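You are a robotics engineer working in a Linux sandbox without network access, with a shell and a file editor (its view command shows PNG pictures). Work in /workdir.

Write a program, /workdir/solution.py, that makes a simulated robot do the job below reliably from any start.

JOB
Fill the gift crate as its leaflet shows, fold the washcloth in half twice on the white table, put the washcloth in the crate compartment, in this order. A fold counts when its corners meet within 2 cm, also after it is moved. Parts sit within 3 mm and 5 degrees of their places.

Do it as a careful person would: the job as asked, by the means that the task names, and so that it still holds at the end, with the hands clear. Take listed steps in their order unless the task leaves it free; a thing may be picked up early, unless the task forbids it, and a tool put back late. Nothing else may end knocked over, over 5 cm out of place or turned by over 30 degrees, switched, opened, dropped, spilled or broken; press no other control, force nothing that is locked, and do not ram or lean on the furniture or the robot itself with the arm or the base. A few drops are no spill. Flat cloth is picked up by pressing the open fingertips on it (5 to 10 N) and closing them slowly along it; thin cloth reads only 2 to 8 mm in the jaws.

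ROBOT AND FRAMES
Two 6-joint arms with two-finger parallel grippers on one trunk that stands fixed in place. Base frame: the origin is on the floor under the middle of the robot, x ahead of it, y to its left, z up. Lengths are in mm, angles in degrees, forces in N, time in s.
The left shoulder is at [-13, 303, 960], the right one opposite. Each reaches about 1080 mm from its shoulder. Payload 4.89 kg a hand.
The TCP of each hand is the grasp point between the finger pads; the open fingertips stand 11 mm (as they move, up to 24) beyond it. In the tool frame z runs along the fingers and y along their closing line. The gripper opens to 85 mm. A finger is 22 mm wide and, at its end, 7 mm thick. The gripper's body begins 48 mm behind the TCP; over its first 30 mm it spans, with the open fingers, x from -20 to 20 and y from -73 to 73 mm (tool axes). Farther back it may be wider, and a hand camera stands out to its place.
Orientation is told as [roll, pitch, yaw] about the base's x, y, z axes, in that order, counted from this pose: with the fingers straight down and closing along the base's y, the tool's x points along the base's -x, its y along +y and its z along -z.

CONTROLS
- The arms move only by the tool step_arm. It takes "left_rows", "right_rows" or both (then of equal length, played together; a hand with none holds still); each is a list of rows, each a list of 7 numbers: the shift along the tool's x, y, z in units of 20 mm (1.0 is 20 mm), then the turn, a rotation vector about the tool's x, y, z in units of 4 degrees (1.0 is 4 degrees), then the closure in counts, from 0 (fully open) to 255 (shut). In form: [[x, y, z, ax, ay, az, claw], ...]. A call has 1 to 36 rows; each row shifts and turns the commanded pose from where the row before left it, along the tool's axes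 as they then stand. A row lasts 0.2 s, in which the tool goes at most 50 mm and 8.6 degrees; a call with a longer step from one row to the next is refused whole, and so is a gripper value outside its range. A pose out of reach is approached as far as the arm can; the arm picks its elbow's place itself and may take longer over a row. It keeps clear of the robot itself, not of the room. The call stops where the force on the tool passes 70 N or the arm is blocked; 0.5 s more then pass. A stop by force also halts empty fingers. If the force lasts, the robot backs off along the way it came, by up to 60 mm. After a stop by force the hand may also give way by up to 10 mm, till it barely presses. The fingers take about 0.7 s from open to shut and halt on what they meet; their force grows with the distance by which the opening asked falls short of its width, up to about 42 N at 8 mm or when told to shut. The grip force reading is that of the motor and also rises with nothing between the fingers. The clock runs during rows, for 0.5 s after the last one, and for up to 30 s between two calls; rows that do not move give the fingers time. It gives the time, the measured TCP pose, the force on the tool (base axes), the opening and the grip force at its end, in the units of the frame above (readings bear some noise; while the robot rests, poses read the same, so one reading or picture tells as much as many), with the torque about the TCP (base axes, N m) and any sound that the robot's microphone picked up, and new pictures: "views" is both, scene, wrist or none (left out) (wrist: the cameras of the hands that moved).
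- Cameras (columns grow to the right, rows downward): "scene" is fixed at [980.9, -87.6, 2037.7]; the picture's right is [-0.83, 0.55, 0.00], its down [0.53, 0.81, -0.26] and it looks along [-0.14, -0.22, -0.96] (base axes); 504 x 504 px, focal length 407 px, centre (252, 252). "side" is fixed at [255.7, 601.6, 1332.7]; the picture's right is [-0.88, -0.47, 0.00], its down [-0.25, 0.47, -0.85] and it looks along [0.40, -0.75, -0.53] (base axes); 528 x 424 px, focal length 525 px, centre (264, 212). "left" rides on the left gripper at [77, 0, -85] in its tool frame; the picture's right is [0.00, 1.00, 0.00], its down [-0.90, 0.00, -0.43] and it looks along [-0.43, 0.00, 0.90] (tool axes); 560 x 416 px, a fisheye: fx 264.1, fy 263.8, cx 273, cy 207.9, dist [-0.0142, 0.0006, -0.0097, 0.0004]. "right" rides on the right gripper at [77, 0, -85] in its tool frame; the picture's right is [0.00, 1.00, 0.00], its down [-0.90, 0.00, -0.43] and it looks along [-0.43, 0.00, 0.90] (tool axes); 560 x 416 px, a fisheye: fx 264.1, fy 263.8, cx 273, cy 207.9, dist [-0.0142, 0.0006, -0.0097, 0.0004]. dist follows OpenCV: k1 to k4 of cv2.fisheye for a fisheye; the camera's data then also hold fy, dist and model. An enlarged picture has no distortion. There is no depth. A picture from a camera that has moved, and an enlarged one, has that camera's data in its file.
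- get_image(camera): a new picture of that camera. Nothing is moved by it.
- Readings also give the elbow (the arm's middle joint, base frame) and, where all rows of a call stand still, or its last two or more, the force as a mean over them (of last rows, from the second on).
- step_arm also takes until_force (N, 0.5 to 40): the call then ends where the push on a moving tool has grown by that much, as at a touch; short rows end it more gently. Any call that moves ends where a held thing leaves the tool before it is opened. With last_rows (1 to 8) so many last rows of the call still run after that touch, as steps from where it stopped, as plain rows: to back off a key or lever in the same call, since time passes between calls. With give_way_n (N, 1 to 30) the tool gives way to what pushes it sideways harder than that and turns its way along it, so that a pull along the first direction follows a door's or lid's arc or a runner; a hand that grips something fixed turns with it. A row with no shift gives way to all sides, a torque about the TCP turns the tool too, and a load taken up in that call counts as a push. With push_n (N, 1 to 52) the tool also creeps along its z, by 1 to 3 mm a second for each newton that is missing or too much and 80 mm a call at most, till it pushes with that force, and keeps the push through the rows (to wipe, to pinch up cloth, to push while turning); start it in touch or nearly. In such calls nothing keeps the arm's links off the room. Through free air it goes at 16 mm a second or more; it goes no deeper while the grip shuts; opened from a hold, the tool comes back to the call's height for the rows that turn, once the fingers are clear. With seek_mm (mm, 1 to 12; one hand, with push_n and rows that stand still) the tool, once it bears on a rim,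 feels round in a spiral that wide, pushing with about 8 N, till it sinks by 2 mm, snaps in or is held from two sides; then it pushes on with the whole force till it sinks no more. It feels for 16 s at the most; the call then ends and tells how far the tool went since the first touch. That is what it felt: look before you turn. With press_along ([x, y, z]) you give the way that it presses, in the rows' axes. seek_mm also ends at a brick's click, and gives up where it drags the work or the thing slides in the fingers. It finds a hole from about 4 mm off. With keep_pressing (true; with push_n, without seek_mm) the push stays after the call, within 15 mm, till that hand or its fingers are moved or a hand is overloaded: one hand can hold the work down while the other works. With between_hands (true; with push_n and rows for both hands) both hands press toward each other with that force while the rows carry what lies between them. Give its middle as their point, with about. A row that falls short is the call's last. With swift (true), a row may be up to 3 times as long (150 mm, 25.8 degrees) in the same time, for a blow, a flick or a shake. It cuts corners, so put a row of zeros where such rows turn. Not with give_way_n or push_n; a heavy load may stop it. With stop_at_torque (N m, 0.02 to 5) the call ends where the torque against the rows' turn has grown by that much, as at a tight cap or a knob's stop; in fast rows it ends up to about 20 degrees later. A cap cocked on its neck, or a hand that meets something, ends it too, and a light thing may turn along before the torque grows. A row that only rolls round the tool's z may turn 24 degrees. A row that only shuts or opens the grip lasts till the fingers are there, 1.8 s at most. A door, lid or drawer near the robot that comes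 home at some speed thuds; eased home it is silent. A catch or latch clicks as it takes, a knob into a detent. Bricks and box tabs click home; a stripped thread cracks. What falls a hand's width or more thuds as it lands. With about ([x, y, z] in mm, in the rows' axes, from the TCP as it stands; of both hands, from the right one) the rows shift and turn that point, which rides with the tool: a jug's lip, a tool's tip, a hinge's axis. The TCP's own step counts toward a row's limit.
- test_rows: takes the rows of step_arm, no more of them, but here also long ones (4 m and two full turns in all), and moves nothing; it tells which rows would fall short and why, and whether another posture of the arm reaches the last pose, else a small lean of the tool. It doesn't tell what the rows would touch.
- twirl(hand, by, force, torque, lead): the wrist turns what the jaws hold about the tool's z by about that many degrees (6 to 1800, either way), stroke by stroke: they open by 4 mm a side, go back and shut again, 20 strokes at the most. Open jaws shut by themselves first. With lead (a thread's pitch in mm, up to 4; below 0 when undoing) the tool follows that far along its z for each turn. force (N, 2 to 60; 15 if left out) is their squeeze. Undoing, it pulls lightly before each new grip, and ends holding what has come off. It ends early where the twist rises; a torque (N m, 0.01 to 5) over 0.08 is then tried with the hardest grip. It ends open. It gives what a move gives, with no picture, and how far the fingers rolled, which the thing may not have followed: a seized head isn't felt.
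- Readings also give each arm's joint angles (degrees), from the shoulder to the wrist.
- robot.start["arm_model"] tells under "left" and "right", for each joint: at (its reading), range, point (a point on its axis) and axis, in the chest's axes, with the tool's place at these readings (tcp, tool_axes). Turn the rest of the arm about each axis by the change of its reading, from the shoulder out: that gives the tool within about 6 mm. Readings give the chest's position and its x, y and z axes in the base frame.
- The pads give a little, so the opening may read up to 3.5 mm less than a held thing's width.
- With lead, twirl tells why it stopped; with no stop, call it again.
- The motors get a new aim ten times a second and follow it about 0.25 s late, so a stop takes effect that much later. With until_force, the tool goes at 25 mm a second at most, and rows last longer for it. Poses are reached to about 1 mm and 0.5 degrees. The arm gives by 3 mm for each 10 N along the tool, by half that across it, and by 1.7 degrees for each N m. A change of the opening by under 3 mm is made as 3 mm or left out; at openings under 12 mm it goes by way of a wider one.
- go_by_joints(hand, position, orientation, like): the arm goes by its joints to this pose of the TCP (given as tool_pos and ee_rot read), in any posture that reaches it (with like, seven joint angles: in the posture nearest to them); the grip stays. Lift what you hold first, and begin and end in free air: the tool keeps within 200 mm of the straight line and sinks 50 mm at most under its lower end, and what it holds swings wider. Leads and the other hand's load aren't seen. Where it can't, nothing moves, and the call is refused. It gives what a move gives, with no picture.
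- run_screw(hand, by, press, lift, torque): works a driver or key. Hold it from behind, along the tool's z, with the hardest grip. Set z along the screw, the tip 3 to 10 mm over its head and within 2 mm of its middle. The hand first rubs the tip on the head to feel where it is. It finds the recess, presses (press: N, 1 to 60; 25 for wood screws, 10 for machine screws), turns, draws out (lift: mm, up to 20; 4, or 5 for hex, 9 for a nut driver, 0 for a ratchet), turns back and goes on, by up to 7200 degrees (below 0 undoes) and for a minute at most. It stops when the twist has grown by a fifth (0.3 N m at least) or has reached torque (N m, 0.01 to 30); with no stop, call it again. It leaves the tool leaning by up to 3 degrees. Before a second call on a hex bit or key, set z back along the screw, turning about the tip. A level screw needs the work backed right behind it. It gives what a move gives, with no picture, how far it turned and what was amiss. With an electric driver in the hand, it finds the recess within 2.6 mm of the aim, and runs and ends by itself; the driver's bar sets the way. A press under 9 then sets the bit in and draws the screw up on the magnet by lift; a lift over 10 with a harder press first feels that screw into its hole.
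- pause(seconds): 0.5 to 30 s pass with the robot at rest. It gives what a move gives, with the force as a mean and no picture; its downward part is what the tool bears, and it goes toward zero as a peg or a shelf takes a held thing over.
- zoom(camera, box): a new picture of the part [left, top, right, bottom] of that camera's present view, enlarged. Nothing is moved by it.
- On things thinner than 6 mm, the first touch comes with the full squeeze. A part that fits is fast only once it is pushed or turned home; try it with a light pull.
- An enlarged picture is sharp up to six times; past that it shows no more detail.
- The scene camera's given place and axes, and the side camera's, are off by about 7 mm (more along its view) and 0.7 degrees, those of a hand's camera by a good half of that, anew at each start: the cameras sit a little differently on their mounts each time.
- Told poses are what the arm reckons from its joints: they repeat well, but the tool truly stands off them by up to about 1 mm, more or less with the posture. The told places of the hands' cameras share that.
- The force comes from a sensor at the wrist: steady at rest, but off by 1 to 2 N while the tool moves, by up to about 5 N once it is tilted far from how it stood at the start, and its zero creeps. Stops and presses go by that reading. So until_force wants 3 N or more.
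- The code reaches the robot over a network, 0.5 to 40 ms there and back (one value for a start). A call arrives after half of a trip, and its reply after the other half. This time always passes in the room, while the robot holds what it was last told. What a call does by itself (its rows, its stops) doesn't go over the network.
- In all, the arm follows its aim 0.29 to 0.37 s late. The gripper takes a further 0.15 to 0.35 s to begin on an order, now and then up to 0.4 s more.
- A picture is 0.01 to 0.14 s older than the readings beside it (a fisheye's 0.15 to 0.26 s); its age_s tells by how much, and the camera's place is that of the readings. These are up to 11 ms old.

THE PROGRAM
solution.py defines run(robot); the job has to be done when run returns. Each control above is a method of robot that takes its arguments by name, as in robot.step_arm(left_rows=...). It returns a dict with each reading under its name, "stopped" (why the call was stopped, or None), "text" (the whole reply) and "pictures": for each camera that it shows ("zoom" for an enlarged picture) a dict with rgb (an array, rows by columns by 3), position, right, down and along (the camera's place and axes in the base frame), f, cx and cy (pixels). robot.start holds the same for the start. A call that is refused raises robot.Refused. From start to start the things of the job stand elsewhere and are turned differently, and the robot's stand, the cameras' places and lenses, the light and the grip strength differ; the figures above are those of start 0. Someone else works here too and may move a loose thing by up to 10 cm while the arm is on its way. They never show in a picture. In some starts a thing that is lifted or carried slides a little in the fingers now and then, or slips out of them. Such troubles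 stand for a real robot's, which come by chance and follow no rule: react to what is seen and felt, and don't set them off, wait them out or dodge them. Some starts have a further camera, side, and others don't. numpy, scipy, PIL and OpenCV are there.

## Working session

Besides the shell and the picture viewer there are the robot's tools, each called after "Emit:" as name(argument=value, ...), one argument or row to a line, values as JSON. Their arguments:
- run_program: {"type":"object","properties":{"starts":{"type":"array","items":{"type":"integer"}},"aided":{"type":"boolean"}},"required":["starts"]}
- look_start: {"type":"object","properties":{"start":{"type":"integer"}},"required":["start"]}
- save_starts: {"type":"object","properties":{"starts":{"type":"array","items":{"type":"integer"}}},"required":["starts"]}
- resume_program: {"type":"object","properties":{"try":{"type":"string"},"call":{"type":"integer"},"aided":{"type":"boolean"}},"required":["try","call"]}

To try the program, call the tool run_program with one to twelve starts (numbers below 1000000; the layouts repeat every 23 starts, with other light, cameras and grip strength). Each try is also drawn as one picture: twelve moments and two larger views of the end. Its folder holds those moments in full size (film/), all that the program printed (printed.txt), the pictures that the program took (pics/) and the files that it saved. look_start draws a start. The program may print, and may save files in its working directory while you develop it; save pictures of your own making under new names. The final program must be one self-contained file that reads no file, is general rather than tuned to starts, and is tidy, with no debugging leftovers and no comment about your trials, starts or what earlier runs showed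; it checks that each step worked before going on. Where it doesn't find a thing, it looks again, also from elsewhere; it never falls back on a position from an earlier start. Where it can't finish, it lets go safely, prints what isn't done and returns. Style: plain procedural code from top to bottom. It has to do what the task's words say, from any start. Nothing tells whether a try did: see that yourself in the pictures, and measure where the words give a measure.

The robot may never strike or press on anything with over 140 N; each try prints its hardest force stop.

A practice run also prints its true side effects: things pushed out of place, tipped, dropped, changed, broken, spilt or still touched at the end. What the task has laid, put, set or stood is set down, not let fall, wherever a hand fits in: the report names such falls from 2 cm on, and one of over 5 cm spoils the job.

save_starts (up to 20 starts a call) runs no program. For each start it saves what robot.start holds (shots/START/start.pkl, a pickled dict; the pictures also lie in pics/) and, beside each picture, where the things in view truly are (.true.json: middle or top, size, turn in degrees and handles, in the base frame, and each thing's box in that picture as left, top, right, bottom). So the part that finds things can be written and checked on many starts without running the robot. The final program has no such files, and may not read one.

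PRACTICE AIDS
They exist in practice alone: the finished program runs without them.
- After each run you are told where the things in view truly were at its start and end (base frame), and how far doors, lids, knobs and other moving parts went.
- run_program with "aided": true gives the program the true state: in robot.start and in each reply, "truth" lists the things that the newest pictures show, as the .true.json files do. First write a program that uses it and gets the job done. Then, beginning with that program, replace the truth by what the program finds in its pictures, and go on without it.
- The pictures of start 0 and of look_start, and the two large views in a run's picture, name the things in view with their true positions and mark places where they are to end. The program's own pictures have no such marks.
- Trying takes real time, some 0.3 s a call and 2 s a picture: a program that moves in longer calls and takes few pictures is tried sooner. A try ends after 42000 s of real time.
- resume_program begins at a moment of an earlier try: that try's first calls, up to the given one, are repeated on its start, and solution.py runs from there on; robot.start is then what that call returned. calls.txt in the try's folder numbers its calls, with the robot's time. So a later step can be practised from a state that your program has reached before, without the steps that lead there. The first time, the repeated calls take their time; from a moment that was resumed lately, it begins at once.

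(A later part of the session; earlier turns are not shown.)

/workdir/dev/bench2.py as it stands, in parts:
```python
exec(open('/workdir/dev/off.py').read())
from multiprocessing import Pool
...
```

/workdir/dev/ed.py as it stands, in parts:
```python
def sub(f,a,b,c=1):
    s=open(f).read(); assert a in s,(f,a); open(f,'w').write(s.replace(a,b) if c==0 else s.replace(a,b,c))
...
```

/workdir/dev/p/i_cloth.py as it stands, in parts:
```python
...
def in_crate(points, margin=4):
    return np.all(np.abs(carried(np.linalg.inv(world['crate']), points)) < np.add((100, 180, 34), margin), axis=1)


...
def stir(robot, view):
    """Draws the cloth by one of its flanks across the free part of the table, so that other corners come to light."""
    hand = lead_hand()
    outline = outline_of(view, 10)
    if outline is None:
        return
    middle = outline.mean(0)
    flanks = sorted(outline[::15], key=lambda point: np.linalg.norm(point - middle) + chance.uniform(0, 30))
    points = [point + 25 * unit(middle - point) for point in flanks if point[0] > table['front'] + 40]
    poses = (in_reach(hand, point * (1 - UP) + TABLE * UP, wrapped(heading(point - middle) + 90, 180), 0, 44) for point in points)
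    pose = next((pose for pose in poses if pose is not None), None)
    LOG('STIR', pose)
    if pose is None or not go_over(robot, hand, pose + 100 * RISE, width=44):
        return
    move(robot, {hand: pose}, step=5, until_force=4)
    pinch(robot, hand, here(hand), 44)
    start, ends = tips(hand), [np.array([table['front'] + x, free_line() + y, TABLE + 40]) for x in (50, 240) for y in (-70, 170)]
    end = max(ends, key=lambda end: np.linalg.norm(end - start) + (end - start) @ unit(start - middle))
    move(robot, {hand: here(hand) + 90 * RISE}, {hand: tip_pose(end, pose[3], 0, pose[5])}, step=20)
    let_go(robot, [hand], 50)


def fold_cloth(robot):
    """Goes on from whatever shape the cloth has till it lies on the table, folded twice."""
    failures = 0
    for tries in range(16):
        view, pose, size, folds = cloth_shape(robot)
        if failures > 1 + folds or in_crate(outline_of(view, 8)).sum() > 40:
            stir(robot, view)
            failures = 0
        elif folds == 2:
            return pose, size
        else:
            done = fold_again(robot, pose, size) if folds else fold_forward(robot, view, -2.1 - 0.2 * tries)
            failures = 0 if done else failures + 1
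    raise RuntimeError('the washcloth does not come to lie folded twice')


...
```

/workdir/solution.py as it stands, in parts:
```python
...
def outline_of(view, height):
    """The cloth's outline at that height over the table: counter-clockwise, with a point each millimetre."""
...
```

```bash
cd /workdir/dev/p; for f in ../../runs/0[23]*/log.txt; do grep -m1 oblong $f | sed 's/.*oblong//; s/[][]//g' | awk '{print ($1>$2?$1:$2)}'; done | sort -n | head -3; cat > /tmp/e.py <<'E'
import sys; sys.path.insert(0,'/workdir/dev')
from ed import *
f='i_cloth.py'
sub(f,"""        if failures > 1 + folds or in_crate(outline_of(view, 8)).sum() > 40:
""","""        bunched = folds == 0 and size.max() < 185
        if failures > 1 + folds or bunched or in_crate(outline_of(view, 8)).sum() > 40:
""")
sub(f,"for x in (50, 240)","for x in (85, 240)")
E
python3 /tmp/e.py; cd ..; python3 fin.py; cp ../solution.py final_031.py; cp -r p p_031; grep -n -i -E "start[0-9]|trial|layout [0-9]|debug|LOG|truth|open\(|pickle|run 0" ../solution.py; cat p/d_see.py | sed -n 30,182p
```

```text
214.
214.5
214.8
undefined set() unused {'_', 'run'}
1711 lines, longest 157
254:    red, blue = np.log(rgb[..., 0] / rgb[..., 1]), np.log(rgb[..., 2] / rgb[..., 1])
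545:    trials = []
554:            trials.append(np.column_stack([score, shifts, np.full(len(score), turn)]))
555:    trials = np.vstack(trials or [np.zeros((1, 4))])
558:    while len(trials) and len(fits) < 4:
559:        best = trials[trials[:, 0].argmax(), 1:]
561:        trials = trials[np.linalg.norm(trials[:, 1:3] - best[:2], axis=1) > 2.5 * pitch]
639:        return np.mean(np.tanh(np.log(outside / inside) / 0.4))
672:        trial = align(views[0], views, doubt), mount[name], world['crate']
673:        best = trial if trial[0] > best[0] + 0.02 else best
765:        for pose, _ in sorted((settle(views, name, pose, (7, 4, 3, 2)) for pose in starts), key=lambda trial: -trial[1]):
1168:    mask = cv2.morphologyEx(np.uint8(cv2.GaussianBlur(share, (0, 0), 1) > 0.5), cv2.MORPH_OPEN, np.ones((5, 5)))
1208:        shade = np.log(sample(view['tones'], project(view, inside))[..., 0])
1262:    shade = np.log(sample(view['tones'], project(view, carried(pose, grid)))[..., 0])
    return view_of(now['pictures'][name], name)


def covered(view, points):
    """The pixels that a convex thing with these points covers."""
    outline = cv2.convexHull(np.int32(project(view, points).round()))
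    return cv2.fillConvexPoly(np.zeros(view['hue'].shape, np.uint8), outline, 1) > 0


def coloured(view, name):
    """Where the picture shows a thing's colour. The crate's shaded walls look like the dish, so they are left out."""
    low, high, least = COLOUR[name]
    mask = ((view['hue'] - low) % 360 < high - low) & (view['strength'] > least)
    if name == 'dish':
        crate = covered(view, carried(world['crate'], np.vstack([oblong(-102, 102, -182, 182, z, 20) for z in (0, 34)])[:, :3]))
        floor = covered(view, carried(world['crate'], oblong(-88, 88, -168, 168, 12, 20)[:, :3]))
        mask &= view['red'] > wood[view['name']] * np.where(floor, 1.35, np.where(crate, np.inf, 1.0))
    return mask.astype(np.float32)


def eye(view):
    return view['told'] @ mount.get(view['name'], np.eye(4))


def project(view, points):
    x, y, z = np.moveaxis(carried(np.linalg.inv(eye(view)), points), -1, 0)
    if 'dist' in view:
        radius = np.hypot(x, y) + 1e-9
        angle = np.minimum(np.arctan2(radius, z), 1.4)
        scale = angle * np.polyval([*view['dist'][::-1], 1], angle ** 2) / radius
    else:
        scale = 1 / np.maximum(z, 1)
    return np.stack([view['cx'] + view['f'] * x * scale, view['cy'] + view.get('fy', view['f']) * y * scale], -1)


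def sample(image, pixels):
    flat = pixels.reshape(-1, pixels.shape[-2], 2).astype(np.float32)
    values = cv2.remap(image, flat[..., 0], flat[..., 1], cv2.INTER_LINEAR)
    return values.reshape(pixels.shape[:-1] + image.shape[2:])


def in_sight(view, points):
    """Which points lie inside the picture and not behind the camera's own gripper."""
    pixels = project(view, points)
    height, width = view['rgb'].shape[:2]
    seen = (np.abs(pixels - [width / 2, height / 2]) < [width / 2 - 5, height / 2 - 5]).all(-1)
    if 'dist' in view:
        seen &= np.linalg.norm(pixels - [view['cx'], view['cy']], axis=-1) < view['f']
    if 'tool' in view:
        to_tool = np.linalg.inv(view['tool'])
        origin = carried(to_tool, eye(view)[:3, 3])
        rays = carried(to_tool, points) - origin
        for plane in (12, 0, -12):
            share = (plane - origin[0]) / np.minimum(rays[..., 0], -1e-6)
            y, z = origin[1] + share * rays[..., 1], origin[2] + share * rays[..., 2]
            finger = (np.abs(y) > view['width'] / 2 - 1) & (z < tip_length(view['width']) + 2)
            finger &= np.abs(y) < view['width'] / 2 + 14 + 0.9 * (tip_length(view['width']) - z)
            seen &= ~((share < 1.02) & (finger | (z < -36)))
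    return seen


# ---------------------------------------------------------------- shapes, as edge points with a direction each

def line(a, b, pitch):
    a, b = np.array(a, float), np.array(b, float)
    count = max(2, int(np.linalg.norm(b - a) / pitch))
    points = a + (b - a) * ((np.arange(count) + 0.5) / count)[:, None]
    return np.hstack([points, np.tile(unit(b - a), (count, 1))])


def oblong(x0, x1, y0, y1, z, pitch):
    corners = [(x0, y0, z), (x1, y0, z), (x1, y1, z), (x0, y1, z)]
    return np.vstack([line(corners[i - 1], corners[i], pitch) for i in range(4)])


def ring(x, y, z, radius, pitch):
    count = int(2 * np.pi * radius / pitch)
    angle = 2 * np.pi * np.arange(count) / count
    cos, sin = np.cos(angle), np.sin(angle)
    return np.column_stack([x + radius * cos, y + radius * sin, z + 0 * cos, -sin, cos, 0 * cos])


def box_edges(x, y, height, origin, outline_only):
    """The edges of a box that can be seen from the origin."""
    centre, half = np.array([0, 0, height / 2]), np.array([x, y, height]) / 2
    edges = []
    for i, j, k in ((0, 1, 2), (1, 2, 0), (2, 0, 1)):
        for a in (-1, 1):
            for b in (-1, 1):
                faces = int(a * (origin - centre)[i] > half[i]) + int(b * (origin - centre)[j] > half[j])
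                if faces == 1 or faces == 2 and not outline_only:
                    middle = centre + a * half * np.eye(3)[i] + b * half * np.eye(3)[j]
                    edges.append(line(middle - (half[k] - 2) * np.eye(3)[k], middle + (half[k] - 2) * np.eye(3)[k], 3))
    return np.vstack(edges)


def drum_edges(drums, origin):
    """The edges of stacked cylinders (bottom, top, radius) that can be seen from the origin."""
    edges = []
    distance = np.hypot(*origin[:2])
    for drum in drums:
        bottom, top, radius = drum
        low, high = ring(0, 0, bottom, radius, 2.5), ring(0, 0, top, radius, 2.5)
        near = low[:, :2] @ origin[:2] > radius ** 2
        if drum is drums[-1]:
            shown = near | (origin[2] > top)
        else:
            shown = ~near & (origin[2] > top)
            for z in drums[-1][:2]:
                ray = high[:, :2] + (origin[:2] - high[:, :2]) * (z - top) / max(origin[2] - top, 1)
                shown &= np.hypot(*ray.T) > drums[-1][2] + 1
        edges += [low[near | (bottom == 0 > origin[2])], high[shown]]
        if distance > radius * 1.2:
            for side in (-1, 1):
                foot = radius * toward(heading(origin) + side * np.degrees(np.arccos(radius / distance)))
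                edges.append(line(foot + UP * bottom, foot + UP * top, 2.5 * np.linalg.norm(origin) / distance))
    return np.vstack(edges)


def edges_of(name, origin):
    """A thing's edges in its own axes, as far as they can be seen from the origin."""
    if name in DRUMS:
        return drum_edges(DRUMS[name], origin)
    if name == 'soap':
        return box_edges(70.6, 43.6, 24.2, origin, True)
    if name == 'dish':
        return np.vstack([box_edges(90, 56, 20, origin, False), oblong(-37, 37, -23.5, 23.5, 20, 3)])
    pockets = [ring(*SEAT[part][:2], 20, SIZE[part][0] / 2 + 1, 5) for part in DRUMS]
    return np.vstack([oblong(-100, 100, -180, 180, 34, 9), oblong(-94, 94, -174, 174, 34, 9), oblong(-69, -11, -120, -28, 20, 5),
                      line((-90, -20, 26), (90, -20, 26), 9), line((-90, -15, 26), (90, -15, 26), 9), *pockets])


def skin_of(name, origin):
    """Points on a thing that show its colour to the origin."""
    if name in ('jar', 'vial'):
        points = np.vstack([ring(0, 0, z, SIZE[name][0] / 2, 5) for z in (3, 8, 36, 41)])[:, :3]
        points = points[unit(origin - points) @ UP < 0.985]
        points = points[np.einsum('ij,ij->i', unit(points * [1, 1, 0]), unit(origin - points)) > 0.17]
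        shoulder = ring(0, 0, 46, 12, 3)[:, :3]
        return points if name == 'jar' else np.vstack([points, shoulder[shoulder[:, :2] @ origin[:2] > 0]])
    x, y, height = (200, 360, 20) if name == 'crate' else SIZE[name]
    share = 0.33 if name == 'tablet' else 0.42
    return np.array([(a * x * share, b * y * share, height) for a in np.linspace(-1, 1, 5) for b in np.linspace(-1, 1, 5)])


def finger_edges(width):
    """The outline of both open fingertips as the hand's camera sees it, in tool axes."""
    edges = []
    for side in (-1, 1):
        inner, outer, tip = side * width / 2, side * (width / 2 + 6), tip_length(width)
        edges += [line((11, inner + side, tip), (11, outer, tip), 0.8), line((10, inner, tip), (-10, inner, tip), 1.5),
                  line((-11, inner, tip - 2), (-11, inner, tip - 30), 2)]
    return np.vstack(edges)
```

```bash
cd /workdir/dev; grep -n -w -E "candidates|attempt" p/[a-y]_*.py | head -3; sed -i 's/\btrials\b/candidates/g; s/\btrial\b/attempt/g' p/e_fit.py; python3 fin.py; cp ../solution.py final_031.py; cp p/e_fit.py p_031/; python3 -c "
import importlib.util
s=importlib.util.spec_from_file_location('s','/workdir/solution.py'); m=importlib.util.module_from_spec(s); s.loader.exec_module(m); print(m.run)"
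```

```text
undefined set() unused {'_', 'run'}
1711 lines, longest 157
<function run at 0x7f8c1463b380>
```

Emit:
run_program(
  starts=[300,301,302,303,304,305,306,307,308,309,310,311],
  aided=false,
)

```text
start 300: the program ran to its end; ended at 522 s after 263 calls; force stops 0; side effects: none; picture: runs/031_start300/film.png
truly, at the start (base frame, mm): bamboo soap dish middle [736.0, -215.0, 750.0], turned -86.0 degrees; honey soap middle [703.0, -386.0, 752.0], turned -83.0 degrees; bath salts jar middle [862.0, -731.0, 768.0], turned 65.0 degrees; pink bath tablet middle [744.0, -728.0, 752.0], turned 180.0 degrees; bath oil vial middle [688.0, -492.0, 772.0], turned 118.0 degrees; washcloth middle [779.0, 17.0, 756.0], its own corners [[854.0, 31.0, 745.0], [850.0, -79.0, 743.0], [650.0, 73.0, 743.0], [846.0, 132.0, 744.0]], 39% lying open; white table top [980.0, -272.0, 740.0], turned -90.0 degrees; crate compartment top [875.0, -388.0, 746.0], turned -90.0 degrees
truly, at the end (base frame, mm): bamboo soap dish middle [835.0, -541.0, 762.0], turned -90.0 degrees; honey soap middle [835.0, -541.0, 778.0], turned -90.0 degrees; bath salts jar middle [919.0, -527.0, 780.0], turned 131.0 degrees; pink bath tablet middle [919.0, -600.0, 764.0], turned -135.0 degrees; bath oil vial middle [834.0, -615.0, 784.0], turned 49.0 degrees; washcloth middle [875.0, -391.0, 759.0], its own corners [[812.0, -452.0, 771.0], [808.0, -455.0, 750.0], [815.0, -463.0, 755.0], [812.0, -454.0, 763.0]], 26% lying open; white table top [980.0, -272.0, 740.0], turned -90.0 degrees; crate compartment top [875.0, -388.0, 746.0], turned -90.0 degrees; gift crate middle [874.0, -467.0, 757.0], turned -90.0 degrees; gift set leaflet middle [1152.0, -361.0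, 873.0], turned -84.0 degrees; batch card middle [790.0, 390.0, 890.0], turned -87.0 degrees
The crate is filled, and the washcloth lies folded in its compartment.

start 301: the program ran to its end; ended at 570 s after 280 calls; force stops 0; side effects: none; picture: runs/031_start301/film.png
truly, at the start (base frame, mm): bamboo soap dish middle [779.0, -6.0, 750.0], turned 65.0 degrees; honey soap middle [695.0, -178.0, 752.0], turned -125.0 degrees; bath salts jar middle [666.0, -364.0, 768.0], turned 46.0 degrees; pink bath tablet middle [660.0, -441.0, 752.0], turned -105.0 degrees; bath oil vial middle [741.0, -455.0, 772.0], turned 100.0 degrees; washcloth middle [834.0, 189.0, 758.0], its own corners [[918.0, 191.0, 750.0], [907.0, 99.0, 743.0], [715.0, 240.0, 743.0], [897.0, 303.0, 744.0]], 35% lying open; white table top [980.0, -72.0, 740.0], turned -90.0 degrees; crate compartment top [875.0, -188.0, 746.0], turned -90.0 degrees
truly, at the end (base frame, mm): bamboo soap dish middle [838.0, -345.0, 762.0], turned -89.0 degrees; honey soap middle [839.0, -345.0, 778.0], turned 90.0 degrees; bath salts jar middle [922.0, -330.0, 780.0], turned 48.0 degrees; pink bath tablet middle [923.0, -402.0, 764.0], turned -134.0 degrees; bath oil vial middle [837.0, -418.0, 784.0], turned 137.0 degrees; washcloth middle [875.0, -195.0, 759.0], its own corners [[818.0, -265.0, 763.0], [814.0, -263.0, 755.0], [804.0, -256.0, 749.0], [811.0, -257.0, 770.0]], 26% lying open; white table top [980.0, -72.0, 740.0], turned -90.0 degrees; crate compartment top [875.0, -190.0, 746.0], turned -89.0 degrees; gift crate middle [876.0, -270.0, 757.0], turned -89.0 degrees; gift set leaflet middle [1103.0, -200.0, 873.0], turned -93.0 degrees; batch card middle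 [790.0, 590.0, 890.0], turned -87.0 degrees
The crate is filled, and the washcloth lies folded in its compartment.

start 302: the program ran to its end; ended at 513 s after 259 calls; force stops 0; side effects: none; picture: runs/031_start302/film.png
truly, at the start (base frame, mm): bamboo soap dish middle [696.0, -9.0, 750.0], turned -51.0 degrees; honey soap middle [706.0, -205.0, 752.0], turned 1.0 degrees; bath salts jar middle [701.0, -285.0, 768.0], turned -41.0 degrees; pink bath tablet middle [784.0, -518.0, 752.0], turned -50.0 degrees; bath oil vial middle [723.0, -437.0, 772.0], turned 60.0 degrees; washcloth middle [840.0, 161.0, 756.0], its own corners [[928.0, 139.0, 743.0], [894.0, 48.0, 743.0], [711.0, 232.0, 743.0], [927.0, 267.0, 743.0]], 43% lying open; white table top [980.0, -72.0, 740.0], turned -90.0 degrees; crate compartment top [875.0, -188.0, 746.0], turned -90.0 degrees
truly, at the end (base frame, mm): bamboo soap dish middle [836.0, -341.0, 762.0], turned -90.0 degrees; honey soap middle [837.0, -341.0, 778.0], turned 90.0 degrees; bath salts jar middle [920.0, -326.0, 780.0], turned -44.0 degrees; pink bath tablet middle [923.0, -398.0, 764.0], turned 38.0 degrees; bath oil vial middle [837.0, -414.0, 784.0], turned 6.0 degrees; washcloth middle [871.0, -192.0, 758.0], its own corners [[805.0, -253.0, 770.0], [807.0, -254.0, 749.0], [808.0, -258.0, 755.0], [807.0, -264.0, 763.0]], 26% lying open; white table top [980.0, -72.0, 740.0], turned -90.0 degrees; crate compartment top [874.0, -187.0, 746.0], turned -90.0 degrees; gift crate middle [875.0, -267.0, 757.0], turned -90.0 degrees; gift set leaflet middle [1150.0, -96.0, 873.0], turned -104.0 degrees; batch card middle [790.0, 590.0, 890.0], turned -87.0 degrees
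The crate is filled, and the washcloth lies folded in its compartment.

start 303: the program ran to its end; ended at 489 s after 250 calls; force stops 0; side effects: none; picture: runs/031_start303/film.png
truly, at the start (base frame, mm): bamboo soap dish middle [666.0, 27.0, 750.0], turned 88.0 degrees; honey soap middle [707.0, -218.0, 752.0], turned 119.0 degrees; bath salts jar middle [694.0, -532.0, 768.0], turned -173.0 degrees; pink bath tablet middle [710.0, -446.0, 752.0], turned -163.0 degrees; bath oil vial middle [657.0, -352.0, 772.0], turned -169.0 degrees; washcloth middle [802.0, 160.0, 758.0], its own corners [[859.0, 180.0, 743.0], [884.0, 75.0, 743.0], [663.0, 187.0, 744.0], [857.0, 279.0, 744.0]], 40% lying open; white table top [980.0, -72.0, 740.0], turned -90.0 degrees; crate compartment top [875.0, -188.0, 746.0], turned -90.0 degrees
truly, at the end (base frame, mm): bamboo soap dish middle [837.0, -342.0, 762.0], turned -89.0 degrees; honey soap middle [837.0, -341.0, 778.0], turned 91.0 degrees; bath salts jar middle [923.0, -327.0, 780.0], turned -120.0 degrees; pink bath tablet middle [923.0, -400.0, 764.0], turned 171.0 degrees; bath oil vial middle [837.0, -415.0, 784.0], turned 98.0 degrees; washcloth middle [873.0, -192.0, 759.0], its own corners [[809.0, -254.0, 771.0], [807.0, -255.0, 749.0], [813.0, -264.0, 754.0], [810.0, -255.0, 763.0]], 27% lying open; white table top [980.0, -72.0, 740.0], turned -90.0 degrees; crate compartment top [876.0, -188.0, 746.0], turned -90.0 degrees; gift crate middle [876.0, -267.0, 757.0], turned -90.0 degrees; gift set leaflet middle [1161.0, -159.0, 873.0], turned -96.0 degrees; batch card middle [790.0, 590.0, 890.0], turned -87.0 degrees
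The crate is filled, and the washcloth lies folded in its compartment.

start 304: the program ran to its end; ended at 478 s after 242 calls; force stops 0; side effects: none; picture: runs/031_start304/film.png
truly, at the start (base frame, mm): bamboo soap dish middle [764.0, -178.0, 750.0], turned -118.0 degrees; honey soap middle [771.0, -320.0, 752.0], turned -83.0 degrees; bath salts jar middle [773.0, -431.0, 768.0], turned 150.0 degrees; pink bath tablet middle [834.0, -576.0, 752.0], turned -141.0 degrees; bath oil vial middle [705.0, -284.0, 772.0], turned 5.0 degrees; washcloth middle [844.0, 84.0, 757.0], its own corners [[926.0, 101.0, 743.0], [926.0, -1.0, 743.0], [718.0, 132.0, 743.0], [895.0, 196.0, 744.0]], 36% lying open; white table top [1030.0, -122.0, 740.0], turned -90.0 degrees; crate compartment top [925.0, -238.0, 746.0], turned -90.0 degrees
truly, at the end (base frame, mm): bamboo soap dish middle [886.0, -389.0, 762.0], turned 90.0 degrees; honey soap middle [886.0, -389.0, 778.0], turned -90.0 degrees; bath salts jar middle [970.0, -376.0, 780.0], turned 145.0 degrees; pink bath tablet middle [972.0, -448.0, 764.0], turned -145.0 degrees; bath oil vial middle [886.0, -464.0, 784.0], turned -78.0 degrees; washcloth middle [920.0, -242.0, 759.0], its own corners [[861.0, -307.0, 772.0], [859.0, -307.0, 749.0], [860.0, -314.0, 755.0], [862.0, -312.0, 764.0]], 26% lying open; white table top [1030.0, -122.0, 740.0], turned -90.0 degrees; crate compartment top [925.0, -236.0, 746.0], turned -90.0 degrees; gift crate middle [925.0, -316.0, 757.0], turned -90.0 degrees; gift set leaflet middle [1190.0, -287.0, 873.0], turned -86.0 degrees; batch card middle [840.0, 540.0, 890.0], turned -87.0 degrees
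The crate is filled, and the washcloth lies folded in its compartment.

start 305: the program ran to its end; ended at 812 s after 384 calls; force stops 0; side effects: none; picture: runs/031_start305/film.png
truly, at the start (base frame, mm): bamboo soap dish middle [680.0, -5.0, 750.0], turned 1.0 degrees; honey soap middle [712.0, -303.0, 752.0], turned 154.0 degrees; bath salts jar middle [856.0, -491.0, 768.0], turned -9.0 degrees; pink bath tablet middle [734.0, -497.0, 752.0], turned 13.0 degrees; bath oil vial middle [656.0, -426.0, 772.0], turned 33.0 degrees; washcloth middle [884.0, 158.0, 760.0], its own corners [[962.0, 188.0, 743.0], [973.0, 87.0, 743.0], [755.0, 180.0, 743.0], [905.0, 290.0, 743.0]], 35% lying open; white table top [980.0, -72.0, 740.0], turned -90.0 degrees; crate compartment top [875.0, -188.0, 746.0], turned -90.0 degrees; gift crate middle [875.0, -267.0, 757.0], turned -90.0 degrees
truly, at the end (base frame, mm): bamboo soap dish middle [834.0, -337.0, 762.0], turned -90.0 degrees; honey soap middle [835.0, -337.0, 778.0], turned -90.0 degrees; bath salts jar middle [920.0, -321.0, 780.0], turned 23.0 degrees; pink bath tablet middle [921.0, -393.0, 764.0], turned 65.0 degrees; bath oil vial middle [834.0, -409.0, 784.0], turned -42.0 degrees; washcloth middle [875.0, -188.0, 761.0], its own corners [[816.0, -257.0, 776.0], [815.0, -257.0, 766.0], [814.0, -256.0, 760.0], [812.0, -246.0, 784.0]], 27% lying open; white table top [980.0, -72.0, 740.0], turned -90.0 degrees; crate compartment top [875.0, -182.0, 746.0], turned -90.0 degrees; gift crate middle [875.0, -262.0, 757.0], turned -90.0 degrees; gift set leaflet middle [1091.0, -113.0, 873.0], turned -90.0 degrees; batch card middle [790.0, 590.0, 890.0], turned -87.0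 degrees
The crate is filled, and the washcloth lies folded in its compartment.

start 306: the program ran to its end; ended at 544 s after 274 calls; force stops 0; side effects: none; picture: runs/031_start306/film.png
truly, at the start (base frame, mm): bamboo soap dish middle [710.0, -274.0, 750.0], turned -67.0 degrees; honey soap middle [707.0, -392.0, 752.0], turned 112.0 degrees; bath salts jar middle [705.0, -115.0, 768.0], turned 10.0 degrees; pink bath tablet middle [909.0, -632.0, 752.0], turned -88.0 degrees; bath oil vial middle [679.0, -479.0, 772.0], turned -107.0 degrees; washcloth middle [850.0, 43.0, 757.0], its own corners [[935.0, 76.0, 744.0], [955.0, -14.0, 743.0], [706.0, 34.0, 743.0], [869.0, 176.0, 744.0]], 42% lying open; white table top [980.0, -172.0, 740.0], turned -90.0 degrees; crate compartment top [875.0, -288.0, 746.0], turned -90.0 degrees; gift crate middle [875.0, -367.0, 757.0], turned -90.0 degrees
truly, at the end (base frame, mm): bamboo soap dish middle [834.0, -439.0, 762.0], turned -90.0 degrees; honey soap middle [834.0, -440.0, 778.0], turned 90.0 degrees; bath salts jar middle [920.0, -426.0, 780.0], turned 10.0 degrees; pink bath tablet middle [922.0, -498.0, 764.0], turned -79.0 degrees; bath oil vial middle [834.0, -515.0, 784.0], turned -178.0 degrees; washcloth middle [871.0, -290.0, 759.0], its own corners [[811.0, -354.0, 773.0], [807.0, -353.0, 749.0], [808.0, -359.0, 755.0], [810.0, -355.0, 765.0]], 26% lying open; white table top [980.0, -172.0, 740.0], turned -90.0 degrees; crate compartment top [875.0, -286.0, 746.0], turned -90.0 degrees; gift crate middle [875.0, -366.0, 757.0], turned -90.0 degrees; gift set leaflet middle [1148.0, -398.0, 873.0], turned -93.0 degrees; batch card middle [790.0, 490.0, 890.0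], turned -87.0 degrees
The crate is filled, and the washcloth lies folded in its compartment.

start 307: the program ran to its end; ended at 478 s after 240 calls; force stops 0; side effects: none; picture: runs/031_start307/film.png
truly, at the start (base frame, mm): bamboo soap dish middle [696.0, -109.0, 750.0], turned 131.0 degrees; honey soap middle [775.0, -635.0, 752.0], turned -77.0 degrees; bath salts jar middle [702.0, -294.0, 768.0], turned -76.0 degrees; pink bath tablet middle [715.0, -498.0, 752.0], turned -92.0 degrees; bath oil vial middle [730.0, -439.0, 772.0], turned -80.0 degrees; washcloth middle [835.0, 79.0, 757.0], its own corners [[912.0, 131.0, 746.0], [951.0, 40.0, 743.0], [694.0, 50.0, 743.0], [818.0, 208.0, 744.0]], 39% lying open; white table top [980.0, -172.0, 740.0], turned -90.0 degrees; crate compartment top [875.0, -288.0, 746.0], turned -90.0 degrees
truly, at the end (base frame, mm): bamboo soap dish middle [835.0, -441.0, 762.0], turned 90.0 degrees; honey soap middle [834.0, -440.0, 778.0], turned -90.0 degrees; bath salts jar middle [920.0, -426.0, 780.0], turned -71.0 degrees; pink bath tablet middle [921.0, -498.0, 764.0], turned -144.0 degrees; bath oil vial middle [834.0, -515.0, 784.0], turned -151.0 degrees; washcloth middle [873.0, -292.0, 759.0], its own corners [[807.0, -352.0, 768.0], [811.0, -358.0, 750.0], [814.0, -363.0, 754.0], [807.0, -357.0, 762.0]], 26% lying open; white table top [980.0, -172.0, 740.0], turned -90.0 degrees; crate compartment top [875.0, -287.0, 746.0], turned -90.0 degrees; gift crate middle [875.0, -367.0, 757.0], turned -90.0 degrees; gift set leaflet middle [1148.0, -397.0, 873.0], turned -85.0 degrees; batch card middle [790.0, 490.0, 890.0], turned -87.0 degrees
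The crate is filled, and the washcloth lies folded in its compartment.

start 308: the program ran to its end; ended at 509 s after 253 calls; force stops 0; side effects: none; picture: runs/031_start308/film.png
truly, at the start (base frame, mm): bamboo soap dish middle [702.0, 44.0, 750.0], turned -117.0 degrees; honey soap middle [708.0, -312.0, 752.0], turned -123.0 degrees; bath salts jar middle [814.0, -505.0, 768.0], turned -148.0 degrees; pink bath tablet middle [689.0, -520.0, 752.0], turned 158.0 degrees; bath oil vial middle [721.0, -440.0, 772.0], turned 78.0 degrees; washcloth middle [865.0, 165.0, 758.0], its own corners [[941.0, 203.0, 743.0], [966.0, 128.0, 751.0], [731.0, 161.0, 744.0], [889.0, 283.0, 744.0]], 35% lying open; white table top [980.0, -72.0, 740.0], turned -90.0 degrees; crate compartment top [875.0, -188.0, 746.0], turned -90.0 degrees; gift crate middle [875.0, -267.0, 757.0], turned -90.0 degrees
truly, at the end (base frame, mm): bamboo soap dish middle [835.0, -337.0, 762.0], turned 91.0 degrees; honey soap middle [834.0, -337.0, 778.0], turned 91.0 degrees; bath salts jar middle [922.0, -322.0, 780.0], turned -87.0 degrees; pink bath tablet middle [922.0, -394.0, 764.0], turned -125.0 degrees; bath oil vial middle [837.0, -410.0, 784.0], turned 24.0 degrees; washcloth middle [871.0, -190.0, 759.0], its own corners [[808.0, -255.0, 772.0], [809.0, -253.0, 749.0], [812.0, -260.0, 754.0], [810.0, -259.0, 764.0]], 27% lying open; white table top [980.0, -72.0, 740.0], turned -90.0 degrees; crate compartment top [873.0, -183.0, 746.0], turned -89.0 degrees; gift crate middle [875.0, -263.0, 757.0], turned -89.0 degrees; gift set leaflet middle [1170.0, -187.0, 873.0], turned -83.0 degrees; batch card middle [790.0, 590.0, 890.0], turned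 -87.0 degrees
The crate is filled, and the washcloth lies folded in its compartment.

start 309: the program ran to its end; ended at 465 s after 242 calls; force stops 0; side effects: none; picture: runs/031_start309/film.png
truly, at the start (base frame, mm): bamboo soap dish middle [747.0, -120.0, 750.0], turned 70.0 degrees; honey soap middle [697.0, -323.0, 752.0], turned -118.0 degrees; bath salts jar middle [713.0, -663.0, 768.0], turned 114.0 degrees; pink bath tablet middle [681.0, -581.0, 752.0], turned -63.0 degrees; bath oil vial middle [711.0, -515.0, 772.0], turned -73.0 degrees; washcloth middle [888.0, 36.0, 758.0], its own corners [[974.0, 62.0, 747.0], [992.0, -8.0, 754.0], [752.0, 20.0, 744.0], [916.0, 152.0, 744.0]], 36% lying open; white table top [980.0, -172.0, 740.0], turned -90.0 degrees; crate compartment top [875.0, -288.0, 746.0], turned -90.0 degrees
truly, at the end (base frame, mm): bamboo soap dish middle [835.0, -440.0, 762.0], turned -90.0 degrees; honey soap middle [835.0, -440.0, 778.0], turned 90.0 degrees; bath salts jar middle [921.0, -426.0, 780.0], turned 129.0 degrees; pink bath tablet middle [921.0, -496.0, 764.0], turned 27.0 degrees; bath oil vial middle [835.0, -513.0, 784.0], turned -153.0 degrees; washcloth middle [868.0, -290.0, 759.0], its own corners [[809.0, -354.0, 773.0], [806.0, -352.0, 749.0], [807.0, -362.0, 755.0], [807.0, -358.0, 766.0]], 26% lying open; white table top [980.0, -172.0, 740.0], turned -90.0 degrees; crate compartment top [875.0, -286.0, 746.0], turned -90.0 degrees; gift crate middle [875.0, -366.0, 757.0], turned -90.0 degrees; gift set leaflet middle [1150.0, -219.0, 873.0], turned -76.0 degrees; batch card middle [790.0, 490.0, 890.0], turned -87.0 degrees
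The crate is filled, and the washcloth lies folded in its compartment.

start 310: the program ran to its end; ended at 617 s after 321 calls; force stops 0; side effects: none; picture: runs/031_start310/film.png
truly, at the start (base frame, mm): bamboo soap dish middle [712.0, -161.0, 750.0], turned 60.0 degrees; honey soap middle [726.0, -348.0, 752.0], turned 85.0 degrees; bath salts jar middle [710.0, -457.0, 768.0], turned 14.0 degrees; pink bath tablet middle [644.0, -447.0, 752.0], turned 179.0 degrees; bath oil vial middle [719.0, -634.0, 772.0], turned 53.0 degrees; washcloth middle [864.0, 34.0, 757.0], its own corners [[938.0, 84.0, 743.0], [978.0, -5.0, 743.0], [736.0, 22.0, 743.0], [834.0, 168.0, 743.0]], 37% lying open; white table top [980.0, -172.0, 740.0], turned -90.0 degrees; crate compartment top [875.0, -288.0, 746.0], turned -90.0 degrees
truly, at the end (base frame, mm): bamboo soap dish middle [841.0, -441.0, 762.0], turned -90.0 degrees; honey soap middle [841.0, -442.0, 778.0], turned 90.0 degrees; bath salts jar middle [925.0, -428.0, 780.0], turned 12.0 degrees; pink bath tablet middle [926.0, -499.0, 764.0], turned 151.0 degrees; bath oil vial middle [840.0, -516.0, 784.0], turned 63.0 degrees; washcloth middle [879.0, -296.0, 758.0], its own corners [[818.0, -366.0, 763.0], [813.0, -361.0, 754.0], [810.0, -358.0, 749.0], [809.0, -352.0, 769.0]], 28% lying open; white table top [980.0, -172.0, 740.0], turned -90.0 degrees; crate compartment top [879.0, -288.0, 746.0], turned -90.0 degrees; gift crate middle [879.0, -368.0, 757.0], turned -90.0 degrees; gift set leaflet middle [1163.0, -195.0, 873.0], turned -81.0 degrees
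The crate is filled, and the washcloth lies folded in its compartment.

start 311: the program ran to its end; ended at 638 s after 316 calls; force stops 0; side effects: none; picture: runs/031_start311/film.png
truly, at the start (base frame, mm): bamboo soap dish middle [703.0, -112.0, 750.0], turned -36.0 degrees; honey soap middle [714.0, -269.0, 752.0], turned 121.0 degrees; bath salts jar middle [710.0, -362.0, 768.0], turned 119.0 degrees; pink bath tablet middle [832.0, -497.0, 752.0], turned -114.0 degrees; bath oil vial middle [640.0, -249.0, 772.0], turned -26.0 degrees; washcloth middle [855.0, 138.0, 757.0], its own corners [[935.0, 143.0, 751.0], [923.0, 46.0, 743.0], [730.0, 200.0, 744.0], [922.0, 253.0, 744.0]], 38% lying open; white table top [980.0, -72.0, 740.0], turned -90.0 degrees; crate compartment top [875.0, -188.0, 746.0], turned -90.0 degrees; gift crate middle [875.0, -267.0, 757.0], turned -90.0 degrees
truly, at the end (base frame, mm): bamboo soap dish middle [835.0, -341.0, 762.0], turned -89.0 degrees; honey soap middle [835.0, -341.0, 778.0], turned 91.0 degrees; bath salts jar middle [920.0, -328.0, 780.0], turned 120.0 degrees; pink bath tablet middle [920.0, -400.0, 764.0], turned 126.0 degrees; bath oil vial middle [835.0, -414.0, 784.0], turned -111.0 degrees; washcloth middle [875.0, -191.0, 759.0], its own corners [[806.0, -249.0, 769.0], [804.0, -249.0, 749.0], [811.0, -253.0, 755.0], [819.0, -268.0, 763.0]], 27% lying open; white table top [980.0, -72.0, 740.0], turned -90.0 degrees; crate compartment top [875.0, -188.0, 746.0], turned -90.0 degrees; gift crate middle [875.0, -267.0, 757.0], turned -90.0 degrees; gift set leaflet middle [1153.0, -84.0, 873.0], turned -84.0 degrees; batch card middle [790.0, 590.0, 890.0], turned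 -87.0 degrees
The crate is filled, and the washcloth lies folded in its compartment.
```

```bash
cd /workdir/runs/031_start311; ls; ls pics | tail -4; head -c 600 printed.txt; tail -5 calls.txt | cut -c1-200; grep -rl "truly" . | head
```

```text
calls.txt
film
film.png
pics
printed.txt
solution.py
334_right.json
334_right.png
354_right.json
354_right.png
The crate is filled, and the washcloth lies folded in its compartment.
312 634.7 s step_arm
313 635.7 s pause
314 635.7 s get_image
315 636.9 s step_arm
316 638.2 s step_arm
```

View /workdir/runs/031_start311/film.png

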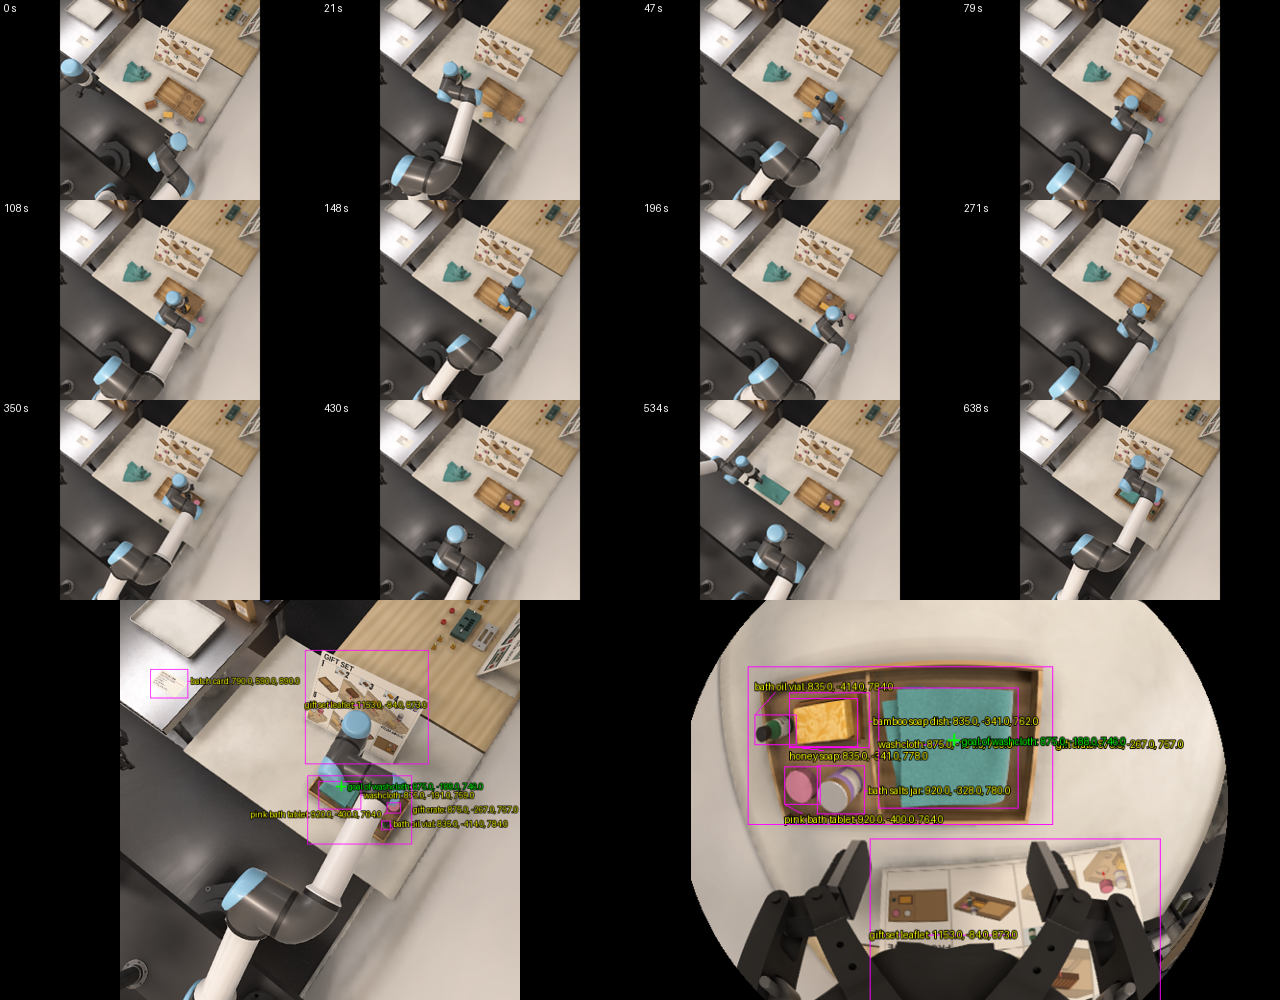

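```bash
cd /workdir/runs/031_start311; ls pics/*.png | tail -14 | tr '\n' ' '; python3 - <<'E'
import cv2,glob,numpy as np
fs=sorted(glob.glob('pics/*.png'))[-14:-2]
ims=[cv2.putText(cv2.resize(cv2.imread(f),(420,312)),f[5:-4],(5,20),0,0.6,(0,0,255),2) for f in fs]
cv2.imwrite('/tmp/c.png',np.vstack([np.hstack(ims[i:i+3]) for i in range(0,12,3)]))
E
grep -n get_image calls.txt | tail -14 | cut -d: -f2 | tr '\n' ';'
```

```text
pics/258_left.png pics/269_left.png pics/271_right.png pics/280_right.png pics/283_right.png pics/288_left.png pics/301_right.png pics/304_right.png pics/309_left.png pics/317_left.png pics/325_right.png pics/328_right.png pics/334_right.png pics/354_right.png 224 469.5 s get_image;234 491.1 s get_image;236 492.3 s get_image;244 506.9 s get_image;247 509.5 s get_image;252 518.9 s get_image;264 542.9 s get_image;267 545.5 s get_image;272 553.4 s get_image;279 564.8 s get_image;287 578.1 s get_image;290 581.0 s get_image;296 592.0 s get_image;314 635.7 s get_image;
```

View /tmp/c.png

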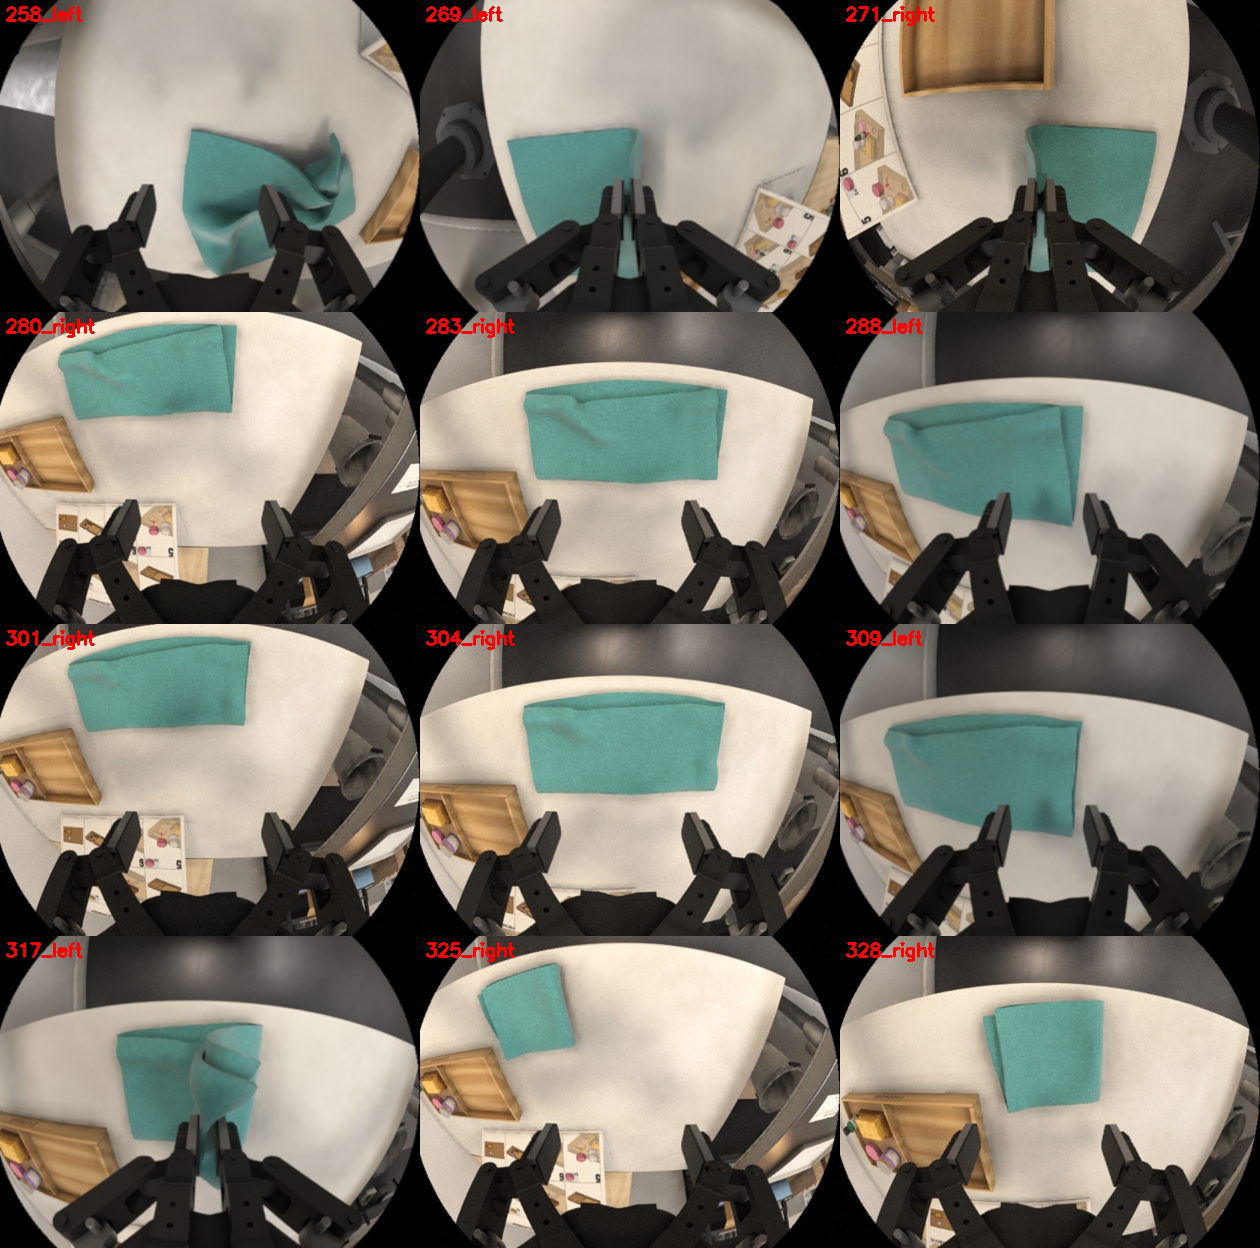

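```bash
cd /workdir/runs; cat > /tmp/q.py <<'E'
import re,glob,ast,numpy as np
for f in sorted(glob.glob('/workdir/runs/0[23]*/log.txt')):
    L=open(f).read().replace('np.float64','').split('\n')
    shp=lambda l: np.array(ast.literal_eval(re.search(r'\[\[.*\]\]',l).group(0)))
    for i,l in enumerate(L):
        if 'CLOTH SHAPE' in l and '[[' in l and 'open 0.5' in l and re.search(r'max2d 2[678]\d',l) and 'oblong' in L[i-1] and float(L[i-1].split()[-1])>0.86:
            j=next((j for j in range(i+1,len(L)) if 'CLOTH SHAPE' in L[j]),len(L))
            p=next((k for k in range(i,j) if 'pinched' in L[k]),None)
            if p is None: continue
            a=shp(l); ok=any('arc2' in x for x in L[p:j]); w2=re.search(r', ([\d.]+)\)\]',L[p+1]).group(1)
            z=re.search(r'\[(.*?)\]',L[p]).group(1).split()[2]
            s='%s %s off %3d,%3d dz %2d z %s w %s -> %s'%(f.split('/')[3][:3],f.split('start')[1][:-8].rjust(3),*(a[1]-a[2]),z,L[p].split()[-1],w2)
            if not ok and j<len(L) and '[[' in L[j]: b=shp(L[j]); s+='  FAILED then off %d,%d c3 %d'%(*(b[1]-b[2])[:2],b[2][1]-a[2][1])
            print(s)
E
python3 /tmp/q.py | sort -t, -k2 -n | paste - - | cut -c1-170
```

```text
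029  65 off  -1,-28 dz  6 z 5.2 w 3.6 -> 3.2  FAILED then off -5,-20 c3 1	030 103 off   9,-27 dz  6 z 4. w 8.5 -> 7.2
030 100 off  -3,-23 dz  4 z 5.7 w 7.5 -> 6.1	030 105 off  23,-23 dz 15 z 5.2 w 6.8 -> 6.8
027 180 off  -1,-21 dz  6 z 5.7 w 6.8 -> 6.4	030  42 off  -5,-21 dz  6 z 5.6 w 6.8 -> 6.5
030 101 off  -4,-21 dz 10 z 5.2 w 7.1 -> 6.7	027 226 off  -2,-20 dz  6 z 5.5 w 6.9 -> 6.3
029  65 off  -5,-20 dz  6 z 5.6 w 6.1 -> 4.7  FAILED then off -10,-5 c3 -7	029 135 off   0,-20 dz  5 z 4.7 w 7.6 -> 6.8
030 101 off   0,-20 dz  5 z 5. w 8.0 -> 7.1	027 203 off  -3,-19 dz  6 z 6.3 w 3.6 -> 3.6  FAILED then off 1,-6 c3 0
030  99 off   1,-19 dz  6 z 4.9 w 8.1 -> 6.7	029  88 off   1,-18 dz  6 z 6.2 w 7.3 -> 6.7
029 272 off   0,-18 dz  6 z 5.3 w 6.5 -> 6.5	030 111 off   0,-18 dz  6 z 6.1 w 7.1 -> 6.9
027 249 off  -4,-17 dz  6 z 6.2 w 6.8 -> 6.4	030 105 off   3,-17 dz  6 z 5.9 w 6.8 -> 6.5
027  40 off   1,-16 dz  6 z 3.9 w 7.9 -> 7.2	029  28 off   3,-16 dz  4 z 6. w 8.4 -> 8.4
030 102 off   0,-16 dz  4 z 5.3 w 8.4 -> 7.6	020 116 off   2,-15 dz  6 z 4.4 w 7.6 -> 7.2
027  36 off   4,-15 dz  6 z 4.1 w 6.7 -> 6.5	027  91 off   5,-15 dz  6 z 4.5 w 7.0 -> 6.7
029  76 off  -2,-15 dz  6 z 5.1 w 7.4 -> 6.6	029 114 off   5,-15 dz  7 z 6.2 w 7.3 -> 6.3
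029 137 off   6,-15 dz  6 z 4.5 w 8.4 -> 7.6	020 125 off   0,-14 dz  5 z 3.7 w 13.3 -> 12.7
030 103 off   6,-14 dz  6 z 4.2 w 8.1 -> 6.8	030 104 off   1,-14 dz  6 z 5. w 8.0 -> 6.7
020 119 off   2,-13 dz  5 z 4.2 w 7.6 -> 7.2	020 120 off   1,-13 dz 10 z 4.5 w 8.2 -> 7.1
020 124 off   0,-13 dz  6 z 3.8 w 13.7 -> 13.3	027  80 off   5,-13 dz  6 z 5. w 8.6 -> 7.0
029  61 off   7,-13 dz  6 z 5.4 w 8.1 -> 6.8	020 115 off  25,-12 dz 21 z 7.2 w 8.8 -> 8.5
020 117 off   0,-12 dz  8 z 4.6 w 11.2 -> 11.2	020 118 off   7,-12 dz  5 z 4.4 w 8.4 -> 7.1
020 123 off   0,-12 dz  6 z 5.1 w 6.7 -> 6.7	029  58 off   3,-12 dz  6 z 4.2 w 8.4 -> 7.2
029 160 off   3,-12 dz  6 z 4.5 w 7.5 -> 6.8	030  98 off   8,-12 dz  7 z 5.6 w 8.0 -> 6.8
030 134 off   0,-12 dz  6 z 6. w 8.7 -> 8.7	020 121 off   7,-11 dz  6 z 5.2 w 8.4 -> 6.8
027  43 off   4,-11 dz  6 z 4.1 w 12.3 -> 12.3	027  68 off  10,-11 dz  7 z 6. w 8.1 -> 7.6
029  49 off   2,-11 dz  6 z 5. w 7.2 -> 7.2	020 122 off   8,-10 dz  6 z 6.1 w 8.1 -> 7.3
024  38 off   1,-10 dz  7 z 5.1 w 8.2 -> 7.5	024  45 off   5,-10 dz  6 z 4.4 w 8.0 -> 7.2
030 102 off  26,-10 dz  6 z 5.9 w 8.0 -> 6.8	020 126 off  12, -7 dz  7 z 4. w 10.9 -> 10.4
024  44 off   3, -6 dz  7 z 4.1 w 7.9 -> 7.6	027 203 off   1, -6 dz  5 z 4.2 w 11.2 -> 10.9
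029  65 off -10, -5 dz  3 z 4.4 w 7.6 -> 6.8	
```

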